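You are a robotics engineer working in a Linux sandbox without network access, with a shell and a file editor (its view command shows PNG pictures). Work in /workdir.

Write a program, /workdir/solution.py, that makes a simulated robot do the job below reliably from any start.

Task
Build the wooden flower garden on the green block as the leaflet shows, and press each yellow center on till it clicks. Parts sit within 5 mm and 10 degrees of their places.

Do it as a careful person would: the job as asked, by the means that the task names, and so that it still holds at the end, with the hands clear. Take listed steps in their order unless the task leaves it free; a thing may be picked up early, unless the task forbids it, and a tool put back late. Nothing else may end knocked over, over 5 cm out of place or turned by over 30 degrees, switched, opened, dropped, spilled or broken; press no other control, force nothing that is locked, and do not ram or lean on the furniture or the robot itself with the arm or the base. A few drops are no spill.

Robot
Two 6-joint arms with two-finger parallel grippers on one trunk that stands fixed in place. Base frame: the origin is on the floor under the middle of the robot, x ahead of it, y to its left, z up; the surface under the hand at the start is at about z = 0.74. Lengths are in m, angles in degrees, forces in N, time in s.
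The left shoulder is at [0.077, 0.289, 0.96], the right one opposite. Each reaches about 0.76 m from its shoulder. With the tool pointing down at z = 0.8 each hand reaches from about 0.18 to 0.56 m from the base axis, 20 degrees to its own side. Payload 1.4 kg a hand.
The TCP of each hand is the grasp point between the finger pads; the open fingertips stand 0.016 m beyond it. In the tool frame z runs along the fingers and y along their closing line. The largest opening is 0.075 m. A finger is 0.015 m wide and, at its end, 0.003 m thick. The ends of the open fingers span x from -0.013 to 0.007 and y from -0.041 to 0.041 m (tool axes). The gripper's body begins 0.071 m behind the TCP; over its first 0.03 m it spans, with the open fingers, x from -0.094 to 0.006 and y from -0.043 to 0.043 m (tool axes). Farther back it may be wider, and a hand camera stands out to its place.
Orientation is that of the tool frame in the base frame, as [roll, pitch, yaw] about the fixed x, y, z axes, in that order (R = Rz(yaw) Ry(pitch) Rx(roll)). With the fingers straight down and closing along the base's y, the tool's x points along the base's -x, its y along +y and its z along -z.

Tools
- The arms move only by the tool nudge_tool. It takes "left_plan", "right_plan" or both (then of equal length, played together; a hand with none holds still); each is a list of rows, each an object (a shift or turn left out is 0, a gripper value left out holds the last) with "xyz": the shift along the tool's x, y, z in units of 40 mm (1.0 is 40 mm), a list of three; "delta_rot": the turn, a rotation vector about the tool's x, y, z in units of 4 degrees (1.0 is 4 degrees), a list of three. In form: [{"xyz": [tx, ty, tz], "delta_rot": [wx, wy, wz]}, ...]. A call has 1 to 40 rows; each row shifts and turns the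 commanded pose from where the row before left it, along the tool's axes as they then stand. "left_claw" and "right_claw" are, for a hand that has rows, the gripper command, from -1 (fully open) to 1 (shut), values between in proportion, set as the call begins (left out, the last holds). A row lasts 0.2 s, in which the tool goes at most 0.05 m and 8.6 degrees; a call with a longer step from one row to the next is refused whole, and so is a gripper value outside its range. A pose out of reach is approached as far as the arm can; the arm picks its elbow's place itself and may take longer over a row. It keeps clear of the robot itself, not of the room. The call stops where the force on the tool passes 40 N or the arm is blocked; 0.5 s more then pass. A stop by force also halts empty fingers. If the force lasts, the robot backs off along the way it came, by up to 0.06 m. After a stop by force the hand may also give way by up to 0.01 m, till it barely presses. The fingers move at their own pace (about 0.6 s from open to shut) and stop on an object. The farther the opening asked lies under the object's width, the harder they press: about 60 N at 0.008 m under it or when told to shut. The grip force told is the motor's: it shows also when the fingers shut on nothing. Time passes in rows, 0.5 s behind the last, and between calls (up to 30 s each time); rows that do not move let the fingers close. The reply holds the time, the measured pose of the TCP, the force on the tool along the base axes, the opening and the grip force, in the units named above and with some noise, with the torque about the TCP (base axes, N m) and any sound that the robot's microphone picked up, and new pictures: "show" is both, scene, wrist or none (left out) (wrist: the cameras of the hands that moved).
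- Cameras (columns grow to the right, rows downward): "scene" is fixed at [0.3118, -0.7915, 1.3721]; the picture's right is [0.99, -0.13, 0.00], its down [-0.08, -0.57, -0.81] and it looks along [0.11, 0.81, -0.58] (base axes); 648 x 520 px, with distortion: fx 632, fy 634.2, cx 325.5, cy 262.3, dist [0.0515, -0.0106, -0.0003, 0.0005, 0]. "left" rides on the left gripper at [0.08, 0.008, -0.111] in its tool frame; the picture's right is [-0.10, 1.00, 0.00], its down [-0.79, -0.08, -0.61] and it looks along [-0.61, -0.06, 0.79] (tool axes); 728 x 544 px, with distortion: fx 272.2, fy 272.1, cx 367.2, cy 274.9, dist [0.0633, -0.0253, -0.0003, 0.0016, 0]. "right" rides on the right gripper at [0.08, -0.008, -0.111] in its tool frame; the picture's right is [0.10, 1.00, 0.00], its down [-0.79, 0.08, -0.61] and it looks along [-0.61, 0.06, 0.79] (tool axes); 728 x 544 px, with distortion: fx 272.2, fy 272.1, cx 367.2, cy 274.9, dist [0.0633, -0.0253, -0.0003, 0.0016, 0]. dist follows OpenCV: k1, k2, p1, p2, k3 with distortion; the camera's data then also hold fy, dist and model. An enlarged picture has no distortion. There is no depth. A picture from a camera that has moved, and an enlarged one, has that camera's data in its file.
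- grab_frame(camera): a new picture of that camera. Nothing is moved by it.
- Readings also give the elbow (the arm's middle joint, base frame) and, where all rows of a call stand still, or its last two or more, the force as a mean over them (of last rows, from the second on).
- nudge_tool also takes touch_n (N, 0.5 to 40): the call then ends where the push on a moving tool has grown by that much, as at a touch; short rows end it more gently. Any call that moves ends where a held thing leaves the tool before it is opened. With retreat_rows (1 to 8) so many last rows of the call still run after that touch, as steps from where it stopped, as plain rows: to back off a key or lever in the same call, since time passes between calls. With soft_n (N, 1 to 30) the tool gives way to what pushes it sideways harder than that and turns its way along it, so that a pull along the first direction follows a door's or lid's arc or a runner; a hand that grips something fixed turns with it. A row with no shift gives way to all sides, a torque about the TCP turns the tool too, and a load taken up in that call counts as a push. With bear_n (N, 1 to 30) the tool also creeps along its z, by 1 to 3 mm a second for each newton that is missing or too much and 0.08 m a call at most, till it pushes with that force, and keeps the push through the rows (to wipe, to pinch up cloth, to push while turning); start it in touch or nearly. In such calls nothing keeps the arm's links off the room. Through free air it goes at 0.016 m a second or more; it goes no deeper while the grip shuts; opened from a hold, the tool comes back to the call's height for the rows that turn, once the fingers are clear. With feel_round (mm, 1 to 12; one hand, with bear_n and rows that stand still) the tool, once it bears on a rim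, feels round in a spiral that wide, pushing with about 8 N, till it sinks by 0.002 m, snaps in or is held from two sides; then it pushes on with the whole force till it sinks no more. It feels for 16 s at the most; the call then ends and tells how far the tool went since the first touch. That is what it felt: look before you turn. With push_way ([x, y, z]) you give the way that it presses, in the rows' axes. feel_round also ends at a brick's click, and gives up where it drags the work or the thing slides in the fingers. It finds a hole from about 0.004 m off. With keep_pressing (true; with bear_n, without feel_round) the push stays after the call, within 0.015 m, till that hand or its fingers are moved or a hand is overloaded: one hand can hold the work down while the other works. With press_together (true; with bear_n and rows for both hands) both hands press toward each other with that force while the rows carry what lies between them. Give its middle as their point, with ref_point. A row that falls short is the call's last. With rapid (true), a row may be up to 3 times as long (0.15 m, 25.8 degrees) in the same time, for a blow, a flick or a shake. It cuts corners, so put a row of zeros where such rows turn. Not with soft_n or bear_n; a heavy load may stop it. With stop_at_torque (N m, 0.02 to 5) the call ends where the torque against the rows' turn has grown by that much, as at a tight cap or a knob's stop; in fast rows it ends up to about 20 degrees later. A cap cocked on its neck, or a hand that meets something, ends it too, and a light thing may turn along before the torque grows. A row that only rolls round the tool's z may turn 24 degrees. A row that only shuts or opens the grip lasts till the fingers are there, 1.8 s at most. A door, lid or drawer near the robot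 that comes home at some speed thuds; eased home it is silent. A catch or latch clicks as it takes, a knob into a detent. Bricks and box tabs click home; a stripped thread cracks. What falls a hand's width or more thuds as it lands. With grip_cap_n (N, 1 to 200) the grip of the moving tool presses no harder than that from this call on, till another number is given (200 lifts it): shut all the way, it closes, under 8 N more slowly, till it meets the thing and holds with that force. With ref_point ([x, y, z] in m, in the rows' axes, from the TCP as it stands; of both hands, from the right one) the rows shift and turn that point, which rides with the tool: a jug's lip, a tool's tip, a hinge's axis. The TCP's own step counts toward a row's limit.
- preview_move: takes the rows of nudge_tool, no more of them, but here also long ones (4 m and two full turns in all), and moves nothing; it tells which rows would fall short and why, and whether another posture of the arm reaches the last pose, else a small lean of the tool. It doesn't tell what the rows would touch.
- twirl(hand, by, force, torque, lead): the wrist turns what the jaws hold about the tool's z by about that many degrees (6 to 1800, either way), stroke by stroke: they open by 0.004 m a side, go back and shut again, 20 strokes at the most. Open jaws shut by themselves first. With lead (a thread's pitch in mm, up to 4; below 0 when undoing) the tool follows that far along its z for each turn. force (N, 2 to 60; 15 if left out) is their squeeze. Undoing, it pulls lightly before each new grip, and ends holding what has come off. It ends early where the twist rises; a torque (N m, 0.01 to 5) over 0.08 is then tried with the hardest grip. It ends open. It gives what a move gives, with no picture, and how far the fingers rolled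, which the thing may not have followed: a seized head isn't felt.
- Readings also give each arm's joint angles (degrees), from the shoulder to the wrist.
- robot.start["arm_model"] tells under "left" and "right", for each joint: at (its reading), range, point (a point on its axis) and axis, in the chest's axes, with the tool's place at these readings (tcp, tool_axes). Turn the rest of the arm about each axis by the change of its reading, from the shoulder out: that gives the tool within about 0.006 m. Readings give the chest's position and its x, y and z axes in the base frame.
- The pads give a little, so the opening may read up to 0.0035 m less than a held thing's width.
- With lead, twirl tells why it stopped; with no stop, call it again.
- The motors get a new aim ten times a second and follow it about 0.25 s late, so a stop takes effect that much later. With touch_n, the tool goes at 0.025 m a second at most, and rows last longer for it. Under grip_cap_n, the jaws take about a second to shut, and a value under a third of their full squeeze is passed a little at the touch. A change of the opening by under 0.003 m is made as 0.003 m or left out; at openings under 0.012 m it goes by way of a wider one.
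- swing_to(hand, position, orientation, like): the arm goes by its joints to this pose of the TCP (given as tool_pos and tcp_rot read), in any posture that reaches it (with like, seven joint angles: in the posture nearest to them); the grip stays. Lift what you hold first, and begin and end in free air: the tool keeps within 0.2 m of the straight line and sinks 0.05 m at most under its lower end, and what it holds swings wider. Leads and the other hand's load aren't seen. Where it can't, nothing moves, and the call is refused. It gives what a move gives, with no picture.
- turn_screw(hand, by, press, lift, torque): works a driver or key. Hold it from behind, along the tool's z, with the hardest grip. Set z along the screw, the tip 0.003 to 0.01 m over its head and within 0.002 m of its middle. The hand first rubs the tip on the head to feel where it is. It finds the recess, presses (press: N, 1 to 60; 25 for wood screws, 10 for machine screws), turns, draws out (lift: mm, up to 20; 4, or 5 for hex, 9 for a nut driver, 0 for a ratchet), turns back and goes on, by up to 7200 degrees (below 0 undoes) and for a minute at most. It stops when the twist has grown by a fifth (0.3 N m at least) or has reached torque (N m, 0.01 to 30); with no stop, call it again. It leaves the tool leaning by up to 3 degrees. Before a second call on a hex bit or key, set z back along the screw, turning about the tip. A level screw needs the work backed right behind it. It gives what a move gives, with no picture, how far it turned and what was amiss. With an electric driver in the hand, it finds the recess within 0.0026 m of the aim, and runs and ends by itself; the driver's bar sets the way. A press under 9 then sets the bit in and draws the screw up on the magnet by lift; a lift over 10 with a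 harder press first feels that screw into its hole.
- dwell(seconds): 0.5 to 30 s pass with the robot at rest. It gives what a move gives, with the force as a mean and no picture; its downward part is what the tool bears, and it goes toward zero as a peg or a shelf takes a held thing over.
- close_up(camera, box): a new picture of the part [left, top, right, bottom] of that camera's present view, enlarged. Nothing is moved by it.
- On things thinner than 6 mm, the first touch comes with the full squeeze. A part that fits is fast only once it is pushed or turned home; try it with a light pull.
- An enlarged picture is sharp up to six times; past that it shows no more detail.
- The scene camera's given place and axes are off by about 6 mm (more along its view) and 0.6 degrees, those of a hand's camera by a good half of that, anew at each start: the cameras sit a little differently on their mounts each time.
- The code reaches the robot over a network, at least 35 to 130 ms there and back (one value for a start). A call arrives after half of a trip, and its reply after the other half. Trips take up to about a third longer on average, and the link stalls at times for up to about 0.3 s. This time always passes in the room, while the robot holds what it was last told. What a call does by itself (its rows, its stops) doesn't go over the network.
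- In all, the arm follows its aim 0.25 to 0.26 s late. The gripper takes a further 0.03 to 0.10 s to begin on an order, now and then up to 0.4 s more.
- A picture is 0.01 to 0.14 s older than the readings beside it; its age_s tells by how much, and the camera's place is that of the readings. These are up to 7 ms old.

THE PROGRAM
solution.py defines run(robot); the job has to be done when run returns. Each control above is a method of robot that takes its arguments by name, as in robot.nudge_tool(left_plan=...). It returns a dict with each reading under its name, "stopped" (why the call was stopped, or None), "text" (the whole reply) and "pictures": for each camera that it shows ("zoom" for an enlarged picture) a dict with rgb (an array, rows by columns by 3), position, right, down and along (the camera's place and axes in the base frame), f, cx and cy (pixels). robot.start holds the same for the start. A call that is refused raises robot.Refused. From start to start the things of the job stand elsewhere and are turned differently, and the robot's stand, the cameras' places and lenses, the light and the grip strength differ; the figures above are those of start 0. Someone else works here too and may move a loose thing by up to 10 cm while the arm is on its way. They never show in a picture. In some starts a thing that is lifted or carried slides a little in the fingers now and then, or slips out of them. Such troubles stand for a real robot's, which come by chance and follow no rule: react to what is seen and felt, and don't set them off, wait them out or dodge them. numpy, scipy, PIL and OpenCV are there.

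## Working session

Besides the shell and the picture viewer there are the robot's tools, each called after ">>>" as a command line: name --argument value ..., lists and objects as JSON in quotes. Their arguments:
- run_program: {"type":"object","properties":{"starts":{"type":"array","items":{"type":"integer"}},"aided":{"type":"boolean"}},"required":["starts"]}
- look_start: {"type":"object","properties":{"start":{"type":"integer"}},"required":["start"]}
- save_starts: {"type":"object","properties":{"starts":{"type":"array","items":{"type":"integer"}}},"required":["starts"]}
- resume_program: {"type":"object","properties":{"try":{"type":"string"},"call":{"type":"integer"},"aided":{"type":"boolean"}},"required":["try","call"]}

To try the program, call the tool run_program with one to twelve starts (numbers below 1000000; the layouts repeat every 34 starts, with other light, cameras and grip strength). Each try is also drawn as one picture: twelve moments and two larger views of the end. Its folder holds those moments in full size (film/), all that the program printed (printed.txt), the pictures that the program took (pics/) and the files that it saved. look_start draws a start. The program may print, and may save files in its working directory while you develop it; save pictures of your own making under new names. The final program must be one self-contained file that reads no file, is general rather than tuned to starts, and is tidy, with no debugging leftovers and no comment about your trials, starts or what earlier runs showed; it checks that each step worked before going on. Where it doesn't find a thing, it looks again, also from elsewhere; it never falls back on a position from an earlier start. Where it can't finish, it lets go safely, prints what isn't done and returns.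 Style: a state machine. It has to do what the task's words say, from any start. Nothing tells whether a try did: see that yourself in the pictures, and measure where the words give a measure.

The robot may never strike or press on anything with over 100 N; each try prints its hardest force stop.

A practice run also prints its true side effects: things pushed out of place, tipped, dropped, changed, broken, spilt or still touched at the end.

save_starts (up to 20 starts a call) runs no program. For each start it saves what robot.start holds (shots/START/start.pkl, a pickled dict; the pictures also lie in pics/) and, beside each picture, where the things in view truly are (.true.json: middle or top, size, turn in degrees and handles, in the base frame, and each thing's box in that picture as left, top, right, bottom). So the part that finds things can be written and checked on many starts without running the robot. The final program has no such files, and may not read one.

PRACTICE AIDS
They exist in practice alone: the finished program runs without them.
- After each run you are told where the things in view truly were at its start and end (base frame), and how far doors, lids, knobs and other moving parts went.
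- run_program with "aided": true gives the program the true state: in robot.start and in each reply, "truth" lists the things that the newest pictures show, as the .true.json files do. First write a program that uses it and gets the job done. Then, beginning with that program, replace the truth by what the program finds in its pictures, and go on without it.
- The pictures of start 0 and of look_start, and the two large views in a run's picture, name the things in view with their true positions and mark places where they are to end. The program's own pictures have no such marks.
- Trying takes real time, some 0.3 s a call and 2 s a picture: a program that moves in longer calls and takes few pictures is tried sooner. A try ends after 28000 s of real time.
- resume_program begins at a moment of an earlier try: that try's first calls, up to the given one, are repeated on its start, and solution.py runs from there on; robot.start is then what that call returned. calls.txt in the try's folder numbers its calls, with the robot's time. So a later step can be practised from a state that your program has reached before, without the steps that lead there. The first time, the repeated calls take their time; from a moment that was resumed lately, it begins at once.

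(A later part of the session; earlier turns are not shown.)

View /workdir/dev/m0.png

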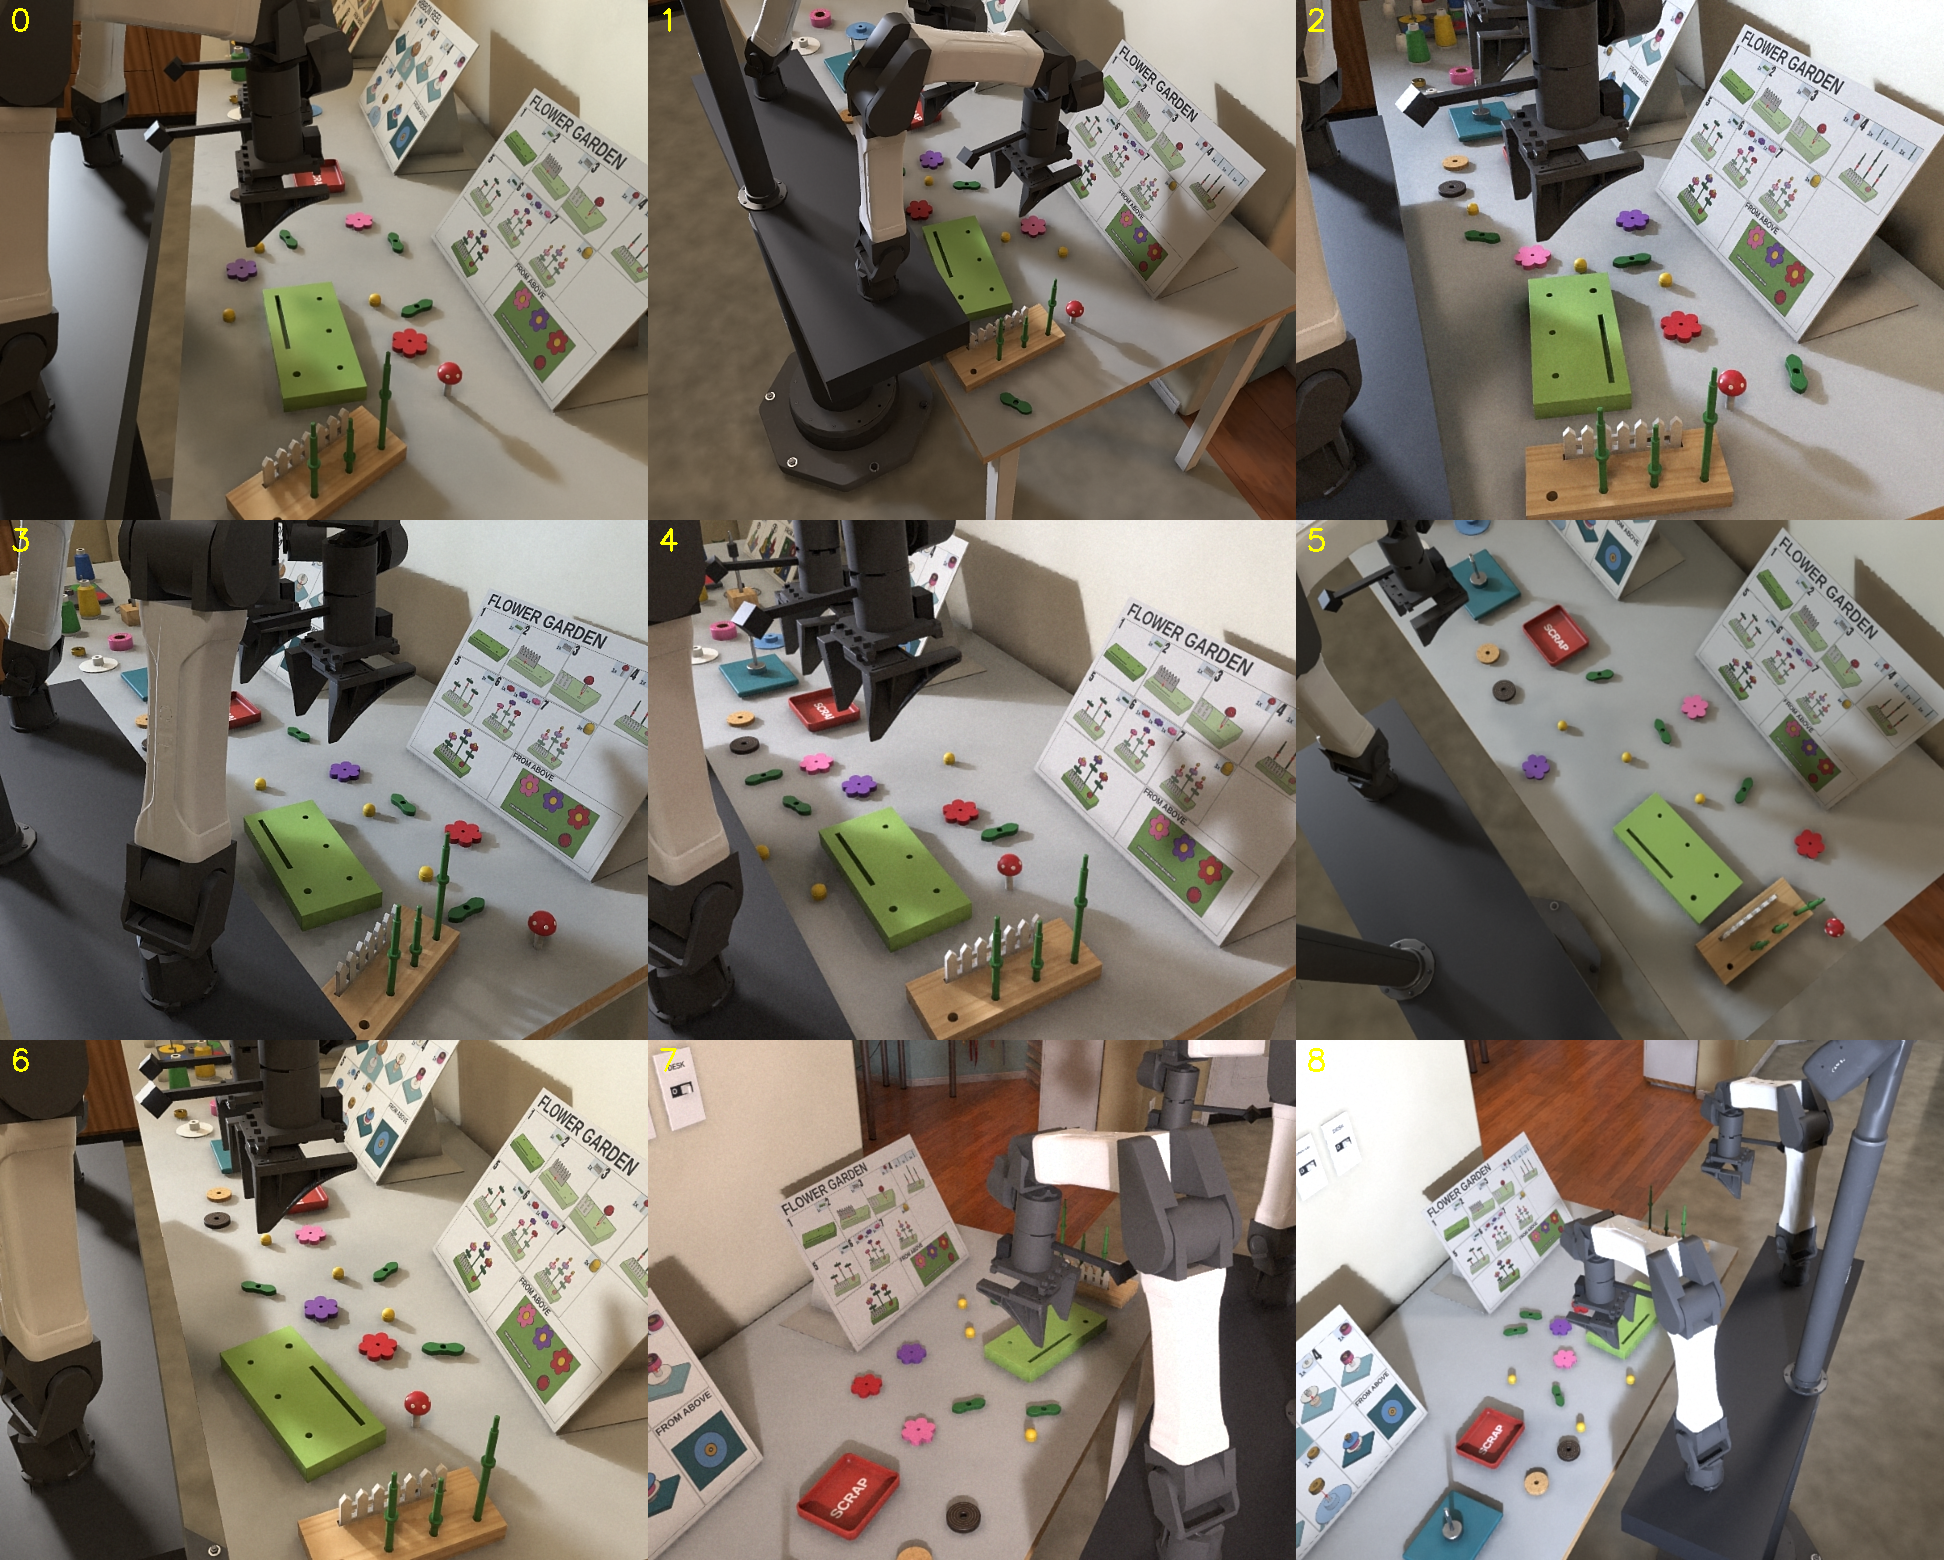

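View /workdir/dev/m9.png

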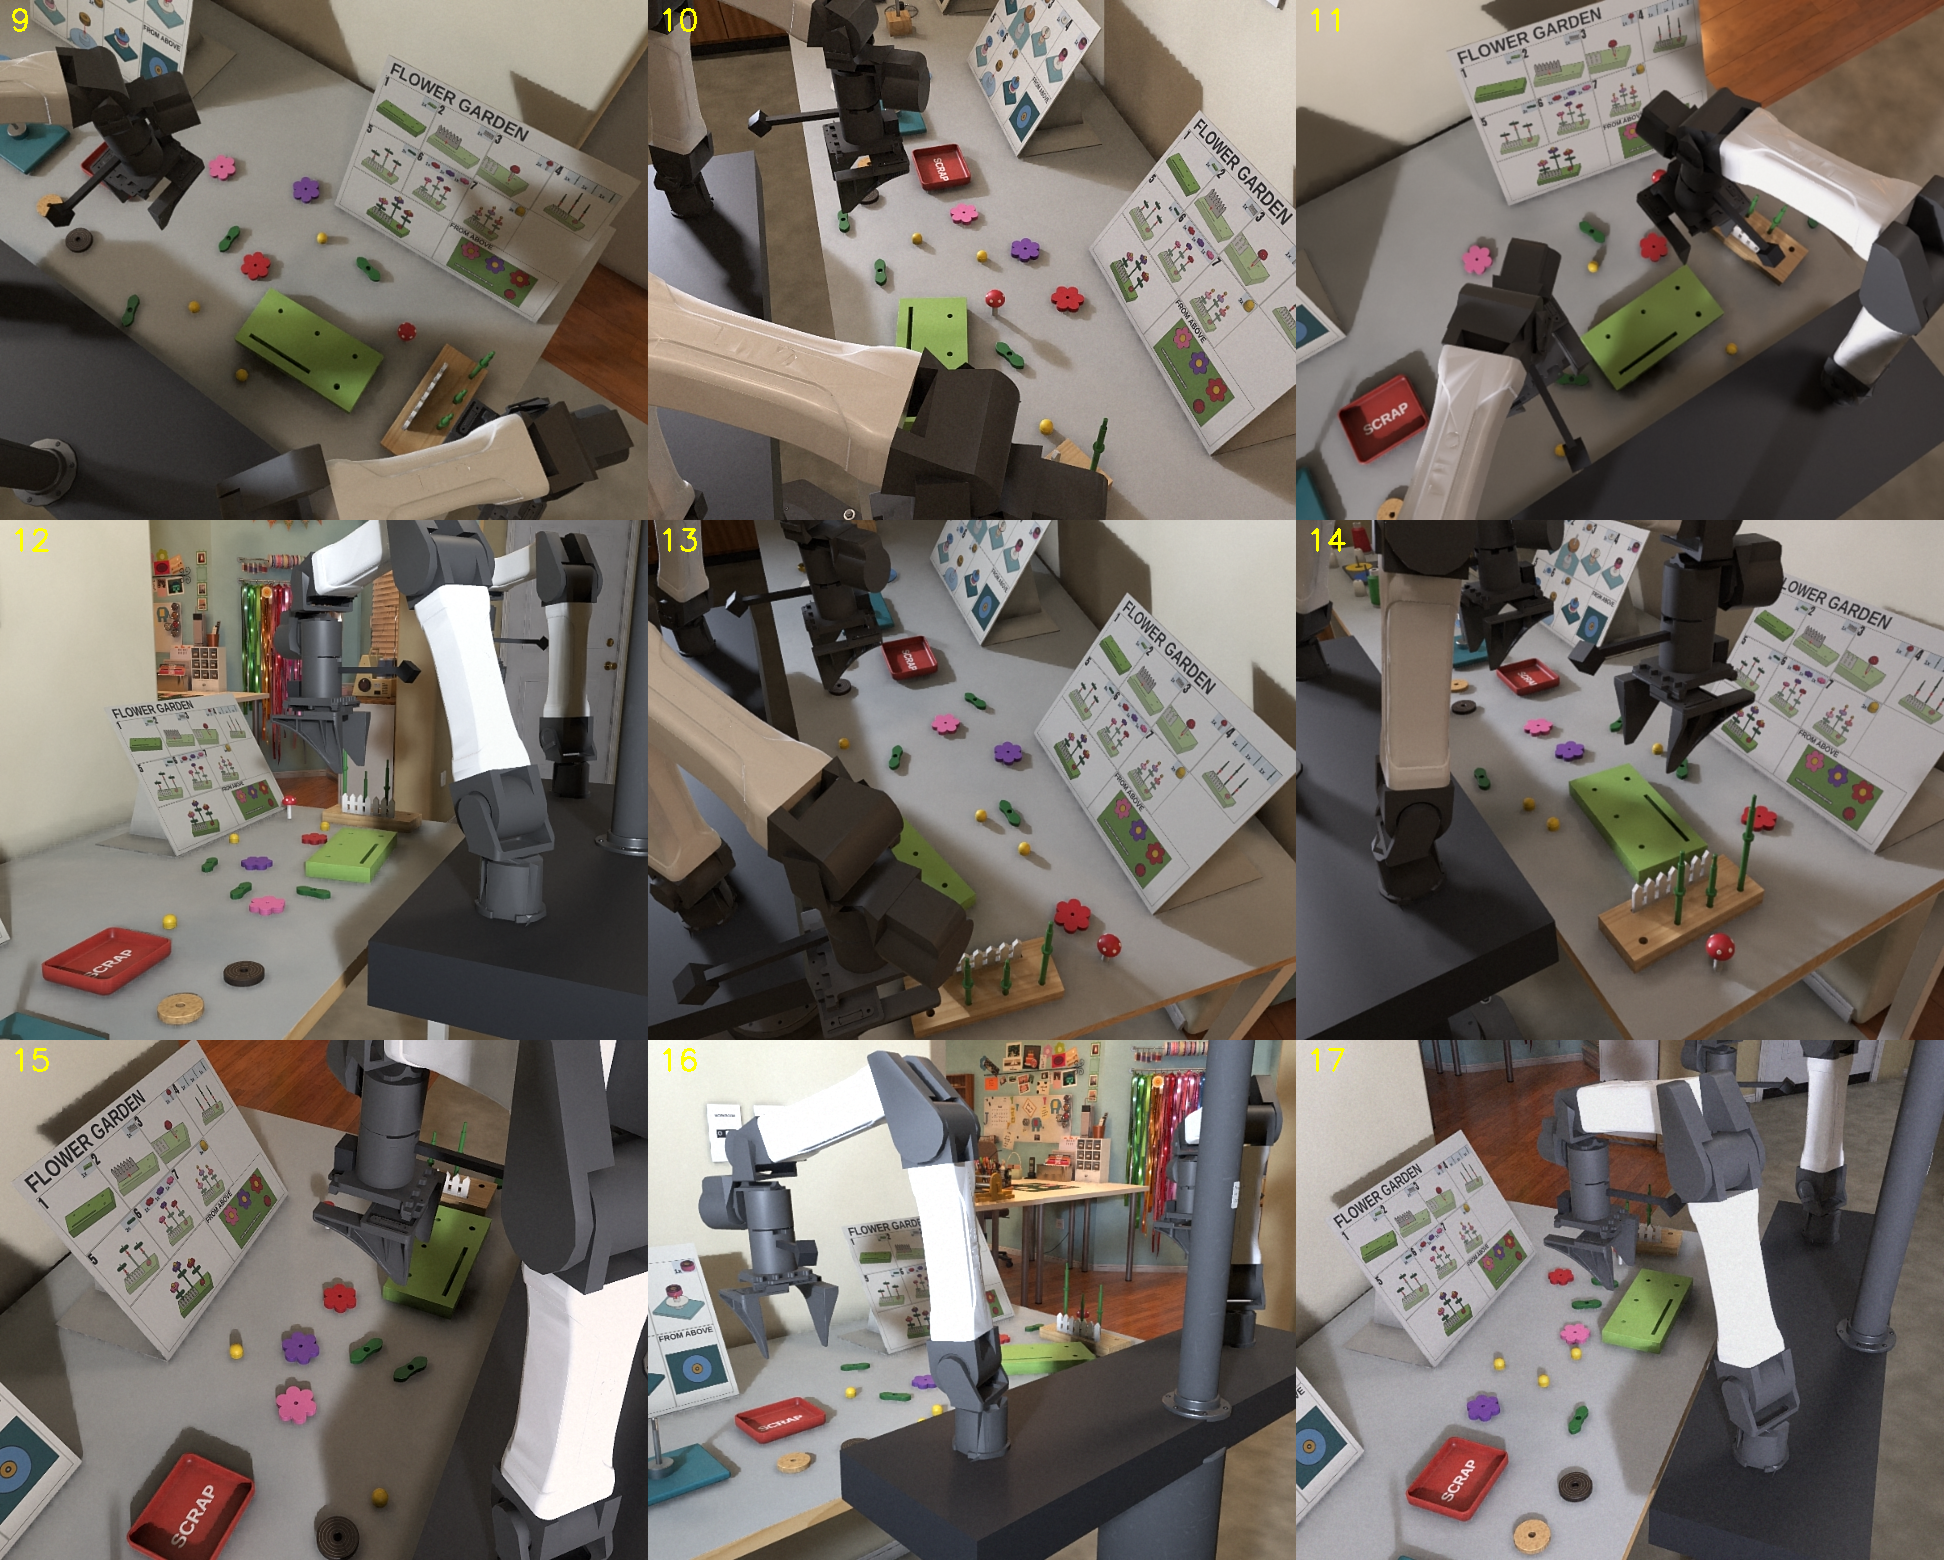

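```bash
cd /workdir; cat > solution.py <<'E'
import numpy as np, cv2
def run(robot):
    def cu(cam, box, name):
        r = robot.close_up(camera=cam, box=box)
        p = r['pictures']['zoom']
        print(name, {k:(v if k!='rgb' else v.shape) for k,v in p.items()}, r['time'] if 'time' in r else None, list(r.keys()))
        cv2.imwrite(name+'.png', p['rgb'][:,:,::-1])
    cu('scene',[360,15,648,345],'all')
    cu('scene',[400,45,520,150],'a')
    cu('scene',[480,80,640,220],'b')
    cu('scene',[365,105,485,230],'c')
    cu('scene',[440,150,580,330],'d')
    cu('scene',[220,350,450,520],'e')
    cu('scene',[220,250,420,420],'f')
    cu('scene',[310,200,440,350],'g')
    cu('scene',[390,350,470,490],'h')
E
```

```text
(no output)
```

>>> run_program --starts '[2]' --aided true

```text
start 2: the program ran to its end; ended at 1 s after 9 calls; force stops 0; side effects: none; picture: runs/004_start2/film.png
truly, at the start (base frame, m): lawn block middle [0.339, -0.107, 0.753], turned 78.0 degrees; short stem middle [0.349, -0.348, 0.797], turned 167.0 degrees; leaf pair middle [0.272, 0.177, 0.744], turned -33.0 degrees; pink blossom middle [0.333, 0.095, 0.744], turned 175.0 degrees; long stem middle [0.398, -0.359, 0.83], turned 167.0 degrees; leaf pair middle [0.469, 0.035, 0.744], turned -5.0 degrees; purple blossom middle [0.508, 0.139, 0.744], turned -9.0 degrees; middling stem middle [0.3, -0.337, 0.812], turned 167.0 degrees; leaf pair middle [0.572, -0.25, 0.744], turned -111.0 degrees; red blossom middle [0.477, -0.125, 0.744], turned 140.0 degrees; picket fence middle [0.334, -0.3, 0.776], turned 167.0 degrees; wooden toadstool middle [0.475, -0.267, 0.766], turned -6.0 degrees; flower center middle [0.393, 0.047, 0.748], turned 43.0 degrees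; flower center middle [0.272, 0.261, 0.748], turned -152.0 degrees; flower center middle [0.496, -0.029, 0.748], turned 4.0 degrees; stem block middle [0.329, -0.321, 0.752], turned 167.0 degrees
truly, at the end (base frame, m): lawn block middle [0.339, -0.107, 0.753], turned 78.0 degrees; short stem middle [0.349, -0.348, 0.797], turned 167.0 degrees; leaf pair middle [0.272, 0.177, 0.744], turned -33.0 degrees; pink blossom middle [0.333, 0.095, 0.744], turned 175.0 degrees; long stem middle [0.398, -0.359, 0.83], turned 167.0 degrees; leaf pair middle [0.469, 0.035, 0.744], turned -5.0 degrees; purple blossom middle [0.508, 0.139, 0.744], turned -9.0 degrees; middling stem middle [0.3, -0.337, 0.812], turned 167.0 degrees; leaf pair middle [0.572, -0.25, 0.744], turned -111.0 degrees; red blossom middle [0.477, -0.125, 0.744], turned 140.0 degrees; picket fence middle [0.334, -0.3, 0.776], turned 167.0 degrees; wooden toadstool middle [0.475, -0.267, 0.766], turned -6.0 degrees; flower center middle [0.393, 0.047, 0.748], turned 43.0 degrees; flower center middle [0.272, 0.261, 0.748], turned -152.0 degrees; flower center middle [0.496, -0.029, 0.748], turned 4.0 degrees; stem block middle [0.329, -0.321, 0.752], turned 167.0 degrees
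{'position': array([ 0.1846, -0.731 ,  1.3292]), 'right': array([ 0.9407, -0.3391,  0.    ]), 'down': array([-0.1976, -0.5481, -0.8127]), 'along': array([ 0.2756,  0.7646, -0.5826]), 'f': 2520.5, 'cx': -545.4, 'cy': 675.3, 'age_s': 0.106, 'rgb': (520, 648, 3)} None ['stopped', 'text', '3.74 times; it has an f, cx and cy of its own', 'truth', 'pictures']
c {'position': array([ 0.1846, -0.731 ,  1.3292]), 'right': array([ 0.9407, -0.3391,  0.    ]), 'down': array([-0.1976, -0.5481, -0.8127]), 'along': array([ 0.2756,  0.7646, -0.5826]), 'f': 2817.2, 'cx': -91.0, 'cy': 653.7, 'age_s': 0.109, 'rgb': (520, 648, 3)} None ['stopped', 'text', '4.18 times; it has an f, cx and cy of its own', 'truth', 'pictures']
d {'position': array([ 0.1846, -0.731 ,  1.3292]), 'right': array([ 0.9407, -0.3391,  0.    ]), 'down': array([-0.1976, -0.5481, -0.8127]), 'along': array([ 0.2756,  0.7646, -0.5826]), 'f': 1955.7, 'cx': -208.7, 'cy': 324.1, 'age_s': 0.113, 'rgb': (520, 648, 3)} None ['stopped', 'text', '2.91 times; it has an f, cx and cy of its own', 'truth', 'pictures']
e {'position': array([ 0.1846, -0.731 ,  1.3292]), 'right': array([ 0.9407, -0.3391,  0.    ]), 'down': array([-0.1976, -0.5481, -0.8127]), 'along': array([ 0.2756,  0.7646, -0.5826]), 'f': 1900.9, 'cx': 297.3, 'cy': -215.3, 'age_s': 0.116, 'rgb': (520, 648, 3)} None ['stopped', 'text', '2.82 times; it has an f, cx and cy of its own', 'truth', 'pictures']
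f {'position': array([ 0.1846, -0.731 ,  1.3292]), 'right': array([ 0.9407, -0.3391,  0.    ]), 'down': array([-0.1976, -0.5481, -0.8127]), 'along': array([ 0.2756,  0.7646, -0.5826]), 'f': 2070.1, 'cx': 340.8, 'cy': 37.7, 'age_s': 0.063, 'rgb': (520, 648, 3)} None ['stopped', 'text', '3.08 times; it has an f, cx and cy of its own', 'truth', 'pictures']
g {'position': array([ 0.1846, -0.731 ,  1.3292]), 'right': array([ 0.9407, -0.3391,  0.    ]), 'down': array([-0.1976, -0.5481, -0.8127]), 'along': array([ 0.2756,  0.7646, -0.5826]), 'f': 2342.9, 'cx': 152.0, 'cy': 215.7, 'age_s': 0.076, 'rgb': (520, 648, 3)} None ['stopped', 'text', '3.48 times; it has an f, cx and cy of its own', 'truth', 'pictures']
h {'position': array([ 0.1846, -0.731 ,  1.3292]), 'right': array([ 0.9407, -0.3391,  0.    ]), 'down': array([-0.1976, -0.5481, -0.8127]), 'along': array([ 0.2756,  0.7646, -0.5826]), 'f': 2527.8, 'cx': -66.8, 'cy': -327.4, 'age_s': 0.089, 'rgb': (520, 648, 3)} None ['stopped', 'text', '3.75 times; it has an f, cx and cy of its own', 'truth', 'pictures']
```

```bash
cd /workdir/runs/004_start2; ls . pics film; cat calls.txt; python3 -c "
import cv2,numpy as np
I=[cv2.imread(n+'.png') for n in 'abcd']
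cv2.imwrite('/workdir/dev/t1.png',np.vstack([np.hstack(I[:2]),np.hstack(I[2:])]))
I=[cv2.imread(n+'.png') for n in 'efgh']
cv2.imwrite('/workdir/dev/t2.png',np.vstack([np.hstack(I[:2]),np.hstack(I[2:])]))
"
```

```text
.:
a.png
all.png
b.png
c.png
calls.txt
d.png
e.png
f.png
film
film.png
g.png
h.png
pics
printed.txt
solution.py

film:
00_0s.png
01_0s.png
02_0s.png
03_0s.png
04_0s.png
05_0s.png
06_1s.png
07_1s.png
08_1s.png
09_1s.png
10_1s.png
11_1s.png

pics:
000_left.json
000_left.png
000_right.json
000_right.png
000_scene.json
000_scene.png
001_zoom.json
001_zoom.png
002_zoom.json
002_zoom.png
003_zoom.json
003_zoom.png
004_zoom.json
004_zoom.png
005_zoom.json
005_zoom.png
006_zoom.json
006_zoom.png
007_zoom.json
007_zoom.png
008_zoom.json
008_zoom.png
009_zoom.json
009_zoom.png
1 0.1 s close_up
2 0.1 s close_up
3 0.2 s close_up
4 0.3 s close_up
5 0.4 s close_up
6 0.4 s close_up
7 0.5 s close_up
8 0.6 s close_up
9 0.7 s close_up
```

View /workdir/dev/t1.png

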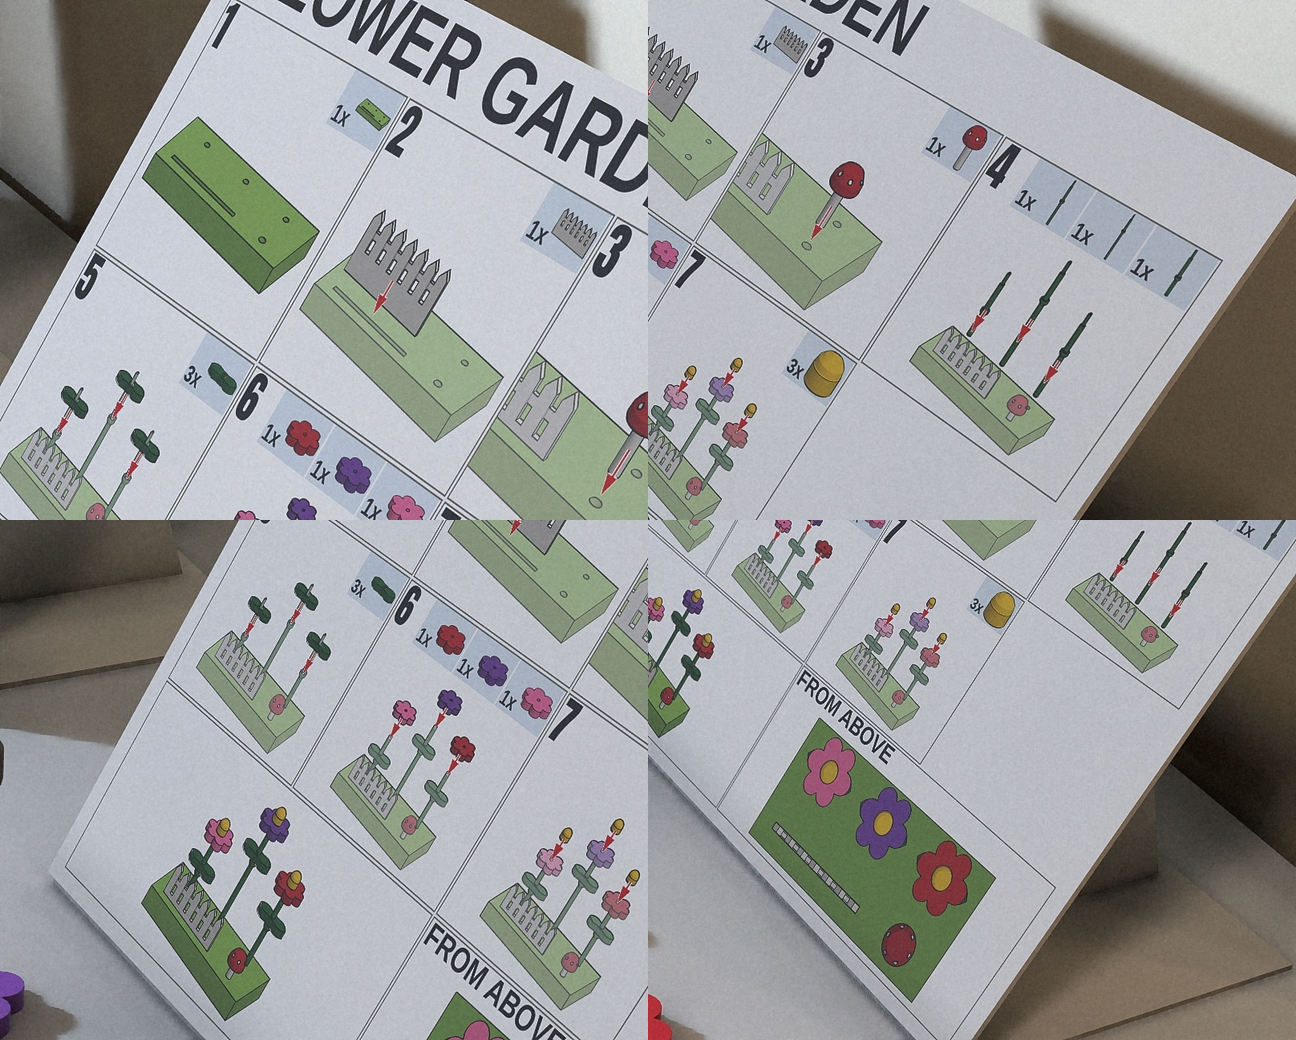

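View /workdir/dev/t2.png

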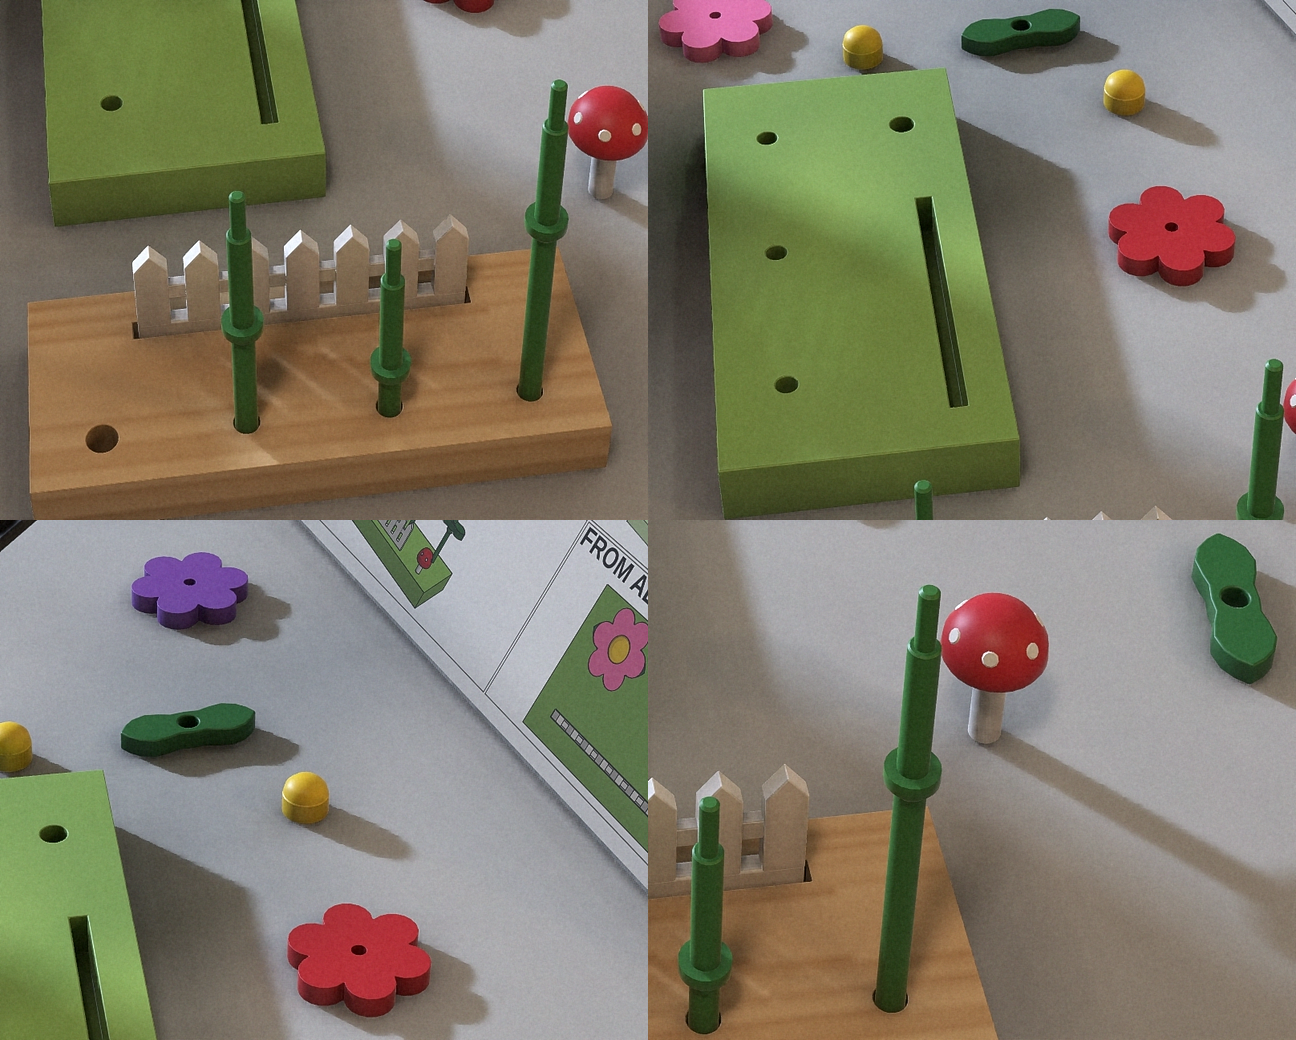

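View /workdir/runs/004_start2/film.png

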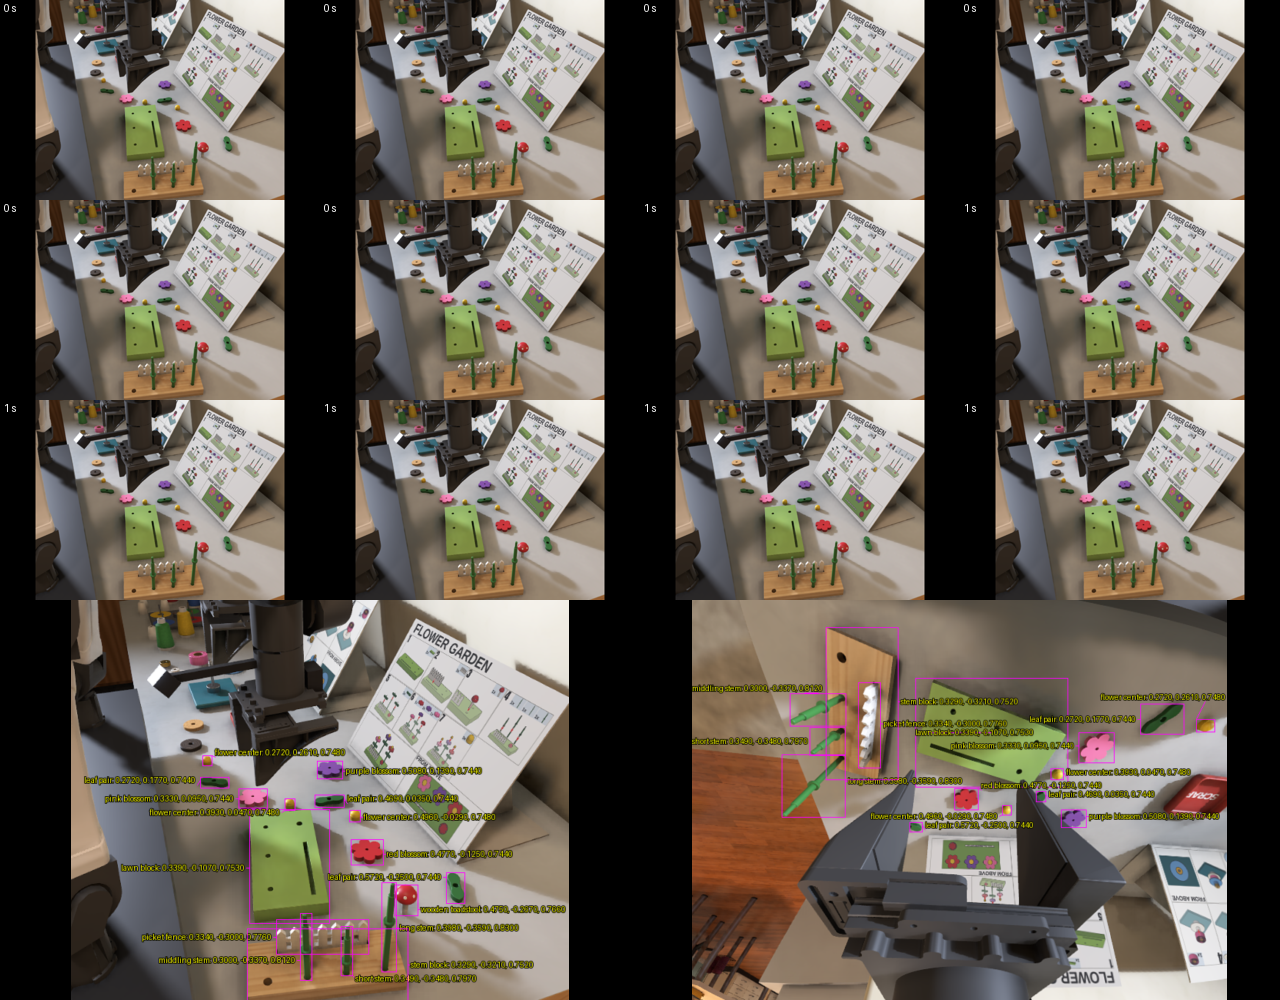

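```bash
cd /workdir; cat > dev/lay.py <<'E'
import pickle, json, numpy as np, cv2
def things(s):
    T={}
    for c in ['scene','left','right']:
        for t in json.load(open(f'/workdir/shots/{s}/pics/000_{c}.true.json'))['things']:
            T[(t['name'],tuple(t['centre']))]=t
    return list(T.values())
if __name__=='__main__':
    names=set()
    tiles=[]
    for s in range(34):
        T=things(s)
        im=np.full((330,300,3),255,np.uint8)
        def P(x,y): return (int(150-(y+0.1)*300*1.0),int(290-x*300))
        for b in (0.3,-0.3):
            cv2.circle(im,P(0.06,b),4,(0,0,0),-1); cv2.circle(im,P(0.06,b),int(0.49*300),(200,200,200),1)
        for t in T:
            names.add((t['name'],tuple(t['size'])))
            col={'law':(60,200,120),'lea':(0,100,0),'pin':(200,150,255),'pur':(200,0,130),'red':(0,0,255),'flo':(0,200,255),'woo':(100,100,100),'pic':(150,150,150),'ste':(60,130,200)}.get(t['name'][:3],(0,80,0))
            a=np.radians(t['yaw']); u=np.array([np.cos(a),np.sin(a)]); v=np.array([-u[1],u[0]])
            c=np.array(t['centre'][:2]); w,h=t['size'][:2]
            pts=np.array([P(*(c+i*u*w/2+j*v*h/2)) for i,j in[(1,1),(1,-1),(-1,-1),(-1,1)]])
            if t['name'] in('lawn block','stem block') or 'holder' in t['name']: cv2.polylines(im,[pts],True,col,1)
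            else: cv2.fillPoly(im,[pts],col)
            if t['name']=='lawn block': cv2.circle(im,P(*(c+0.078*u+0.028*v)),2,(0,0,0),-1);cv2.line(im,P(*(c-0.09*u-0.03*v)),P(*(c+0.03*u-0.03*v)),(0,0,0))
        cv2.putText(im,str(s),(5,20),0,0.7,(0,0,0),2)
        tiles.append(im[50:])
        far=[(t['name'],round(float(np.hypot(t['centre'][0]-0.06,t['centre'][1]+0.3)),2),round(float(np.hypot(t['centre'][0]-0.06,t['centre'][1]-0.3)),2)) for t in T]
        print(s,[f for f in far if min(f[1:])>0.5], 'near',[f[:2] for f in far if f[1]<0.24], 'Lonly',sum(f[1]>0.5 and f[2]<f[1] for f in far))
    print(sorted(names))
    tiles+= [tiles[0]*0]*2
    cv2.imwrite('dev/t1.png',np.vstack([np.hstack(tiles[i*6:i*6+6]) for i in range(6)]))
E
python3 dev/lay.py
```

```text
0 [('leaf pair', 0.66, 0.53), ('leaf pair', 0.56, 0.61), ('flower center', 0.51, 0.55)] near [] Lonly 4
1 [] near [('lawn block', 0.19), ('middling stem', 0.22), ('picket fence', 0.2), ('stem block', 0.22)] Lonly 0
2 [('leaf pair', 0.51, 0.75), ('flower center', 0.51, 0.55)] near [] Lonly 4
3 [('leaf pair', 0.52, 0.57)] near [('middling stem', 0.21), ('picket fence', 0.21), ('stem block', 0.22)] Lonly 3
4 [('flower center', 0.6, 0.52)] near [] Lonly 4
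5 [('pink blossom', 0.73, 0.61), ('leaf pair', 0.66, 0.53), ('leaf pair', 0.6, 0.66), ('red blossom', 0.58, 0.78), ('flower center', 0.54, 0.57)] near [] Lonly 7
6 [('leaf pair', 0.59, 0.54)] near [] Lonly 5
7 [('purple blossom', 0.64, 0.62), ('red blossom', 0.72, 0.6), ('wooden toadstool', 0.51, 0.9), ('flower center', 0.53, 0.63), ('flower center', 0.57, 0.73)] near [] Lonly 5
8 [('leaf pair', 0.67, 0.63), ('purple blossom', 0.56, 0.58), ('leaf pair', 0.64, 0.65), ('red blossom', 0.51, 0.62), ('wooden toadstool', 0.51, 0.75), ('flower center', 0.69, 0.51)] near [] Lonly 5
9 [('purple blossom', 0.61, 0.59), ('flower center', 0.51, 0.59)] near [] Lonly 3
10 [('purple blossom', 0.72, 0.56), ('leaf pair', 0.51, 0.57), ('red blossom', 0.67, 0.63), ('wooden toadstool', 0.56, 0.52)] near [] Lonly 9
11 [('pink blossom', 0.64, 0.56)] near [('flower center', 0.16)] Lonly 2
12 [('purple blossom', 0.56, 0.58), ('leaf pair', 0.64, 0.62), ('wooden toadstool', 0.58, 0.86), ('flower center', 0.62, 0.73)] near [] Lonly 5
13 [('leaf pair', 0.64, 0.53), ('purple blossom', 0.56, 0.61), ('wooden toadstool', 0.52, 0.91)] near [] Lonly 2
14 [('leaf pair', 0.57, 0.54), ('flower center', 0.52, 0.61)] near [] Lonly 2
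15 [] near [] Lonly 4
16 [('leaf pair', 0.72, 0.63), ('leaf pair', 0.54, 0.86), ('red blossom', 0.54, 0.76)] near [] Lonly 7
17 [('red blossom', 0.51, 0.67)] near [] Lonly 5
18 [('leaf pair', 0.6, 0.52), ('pink blossom', 0.71, 0.55), ('red blossom', 0.55, 0.69), ('wooden toadstool', 0.52, 0.8), ('flower center', 0.6, 0.78)] near [] Lonly 3
19 [('flower center', 0.51, 0.66)] near [] Lonly 5
20 [('leaf pair', 0.58, 0.65), ('long stem', 0.54, 0.96), ('red blossom', 0.51, 0.69), ('flower center', 0.59, 0.54), ('flower center', 0.59, 0.8)] near [] Lonly 2
21 [('pink blossom', 0.53, 0.53), ('red blossom', 0.53, 0.61)] near [('middling stem', 0.22)] Lonly 3
22 [] near [('lawn block', 0.19)] Lonly 2
23 [('pink blossom', 0.72, 0.6), ('leaf pair', 0.56, 0.88), ('red blossom', 0.56, 0.79), ('wooden toadstool', 0.55, 0.94), ('flower center', 0.58, 0.54), ('flower center', 0.51, 0.56)] near [] Lonly 4
24 [] near [('wooden toadstool', 0.21)] Lonly 1
25 [] near [('lawn block', 0.21), ('middling stem', 0.23)] Lonly 1
26 [('purple blossom', 0.61, 0.6), ('leaf pair', 0.55, 0.76), ('red blossom', 0.66, 0.55), ('wooden toadstool', 0.62, 0.92), ('flower center', 0.59, 0.72)] near [] Lonly 5
27 [('red blossom', 0.54, 0.56)] near [('flower center', 0.15), ('flower center', 0.23)] Lonly 1
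28 [('leaf pair', 0.53, 0.51), ('leaf pair', 0.62, 0.55)] near [] Lonly 5
29 [('long stem', 0.53, 0.88), ('leaf pair', 0.67, 0.53), ('leaf pair', 0.55, 0.58), ('red blossom', 0.58, 0.7), ('flower center', 0.63, 0.59)] near [] Lonly 6
30 [('purple blossom', 0.51, 0.54)] near [] Lonly 5
31 [] near [('middling stem', 0.23), ('picket fence', 0.23)] Lonly 5
32 [] near [('wooden toadstool', 0.21), ('flower center', 0.16)] Lonly 3
33 [('purple blossom', 0.66, 0.51), ('flower center', 0.53, 0.55)] near [('leaf pair', 0.19)] Lonly 5
[('flower center', (0.019, 0.019, 0.017)), ('lawn block', (0.23, 0.11, 0.026)), ('leaf pair', (0.06, 0.02, 0.009)), ('long stem', (0.014, 0.014, 0.168)), ('middling stem', (0.014, 0.014, 0.133)), ('new pad', (0.048, 0.048, 0.009)), ('picket fence', (0.12, 0.006, 0.06)), ('pink blossom', (0.055, 0.05, 0.009)), ('purple blossom', (0.055, 0.05, 0.009)), ('red blossom', (0.055, 0.05, 0.009)), ('short stem', (0.014, 0.014, 0.103)), ('stem block', (0.2, 0.08, 0.024)), ('wooden toadstool', (0.032, 0.032, 0.052)), ('worn pad', (0.048, 0.048, 0.009))]
```

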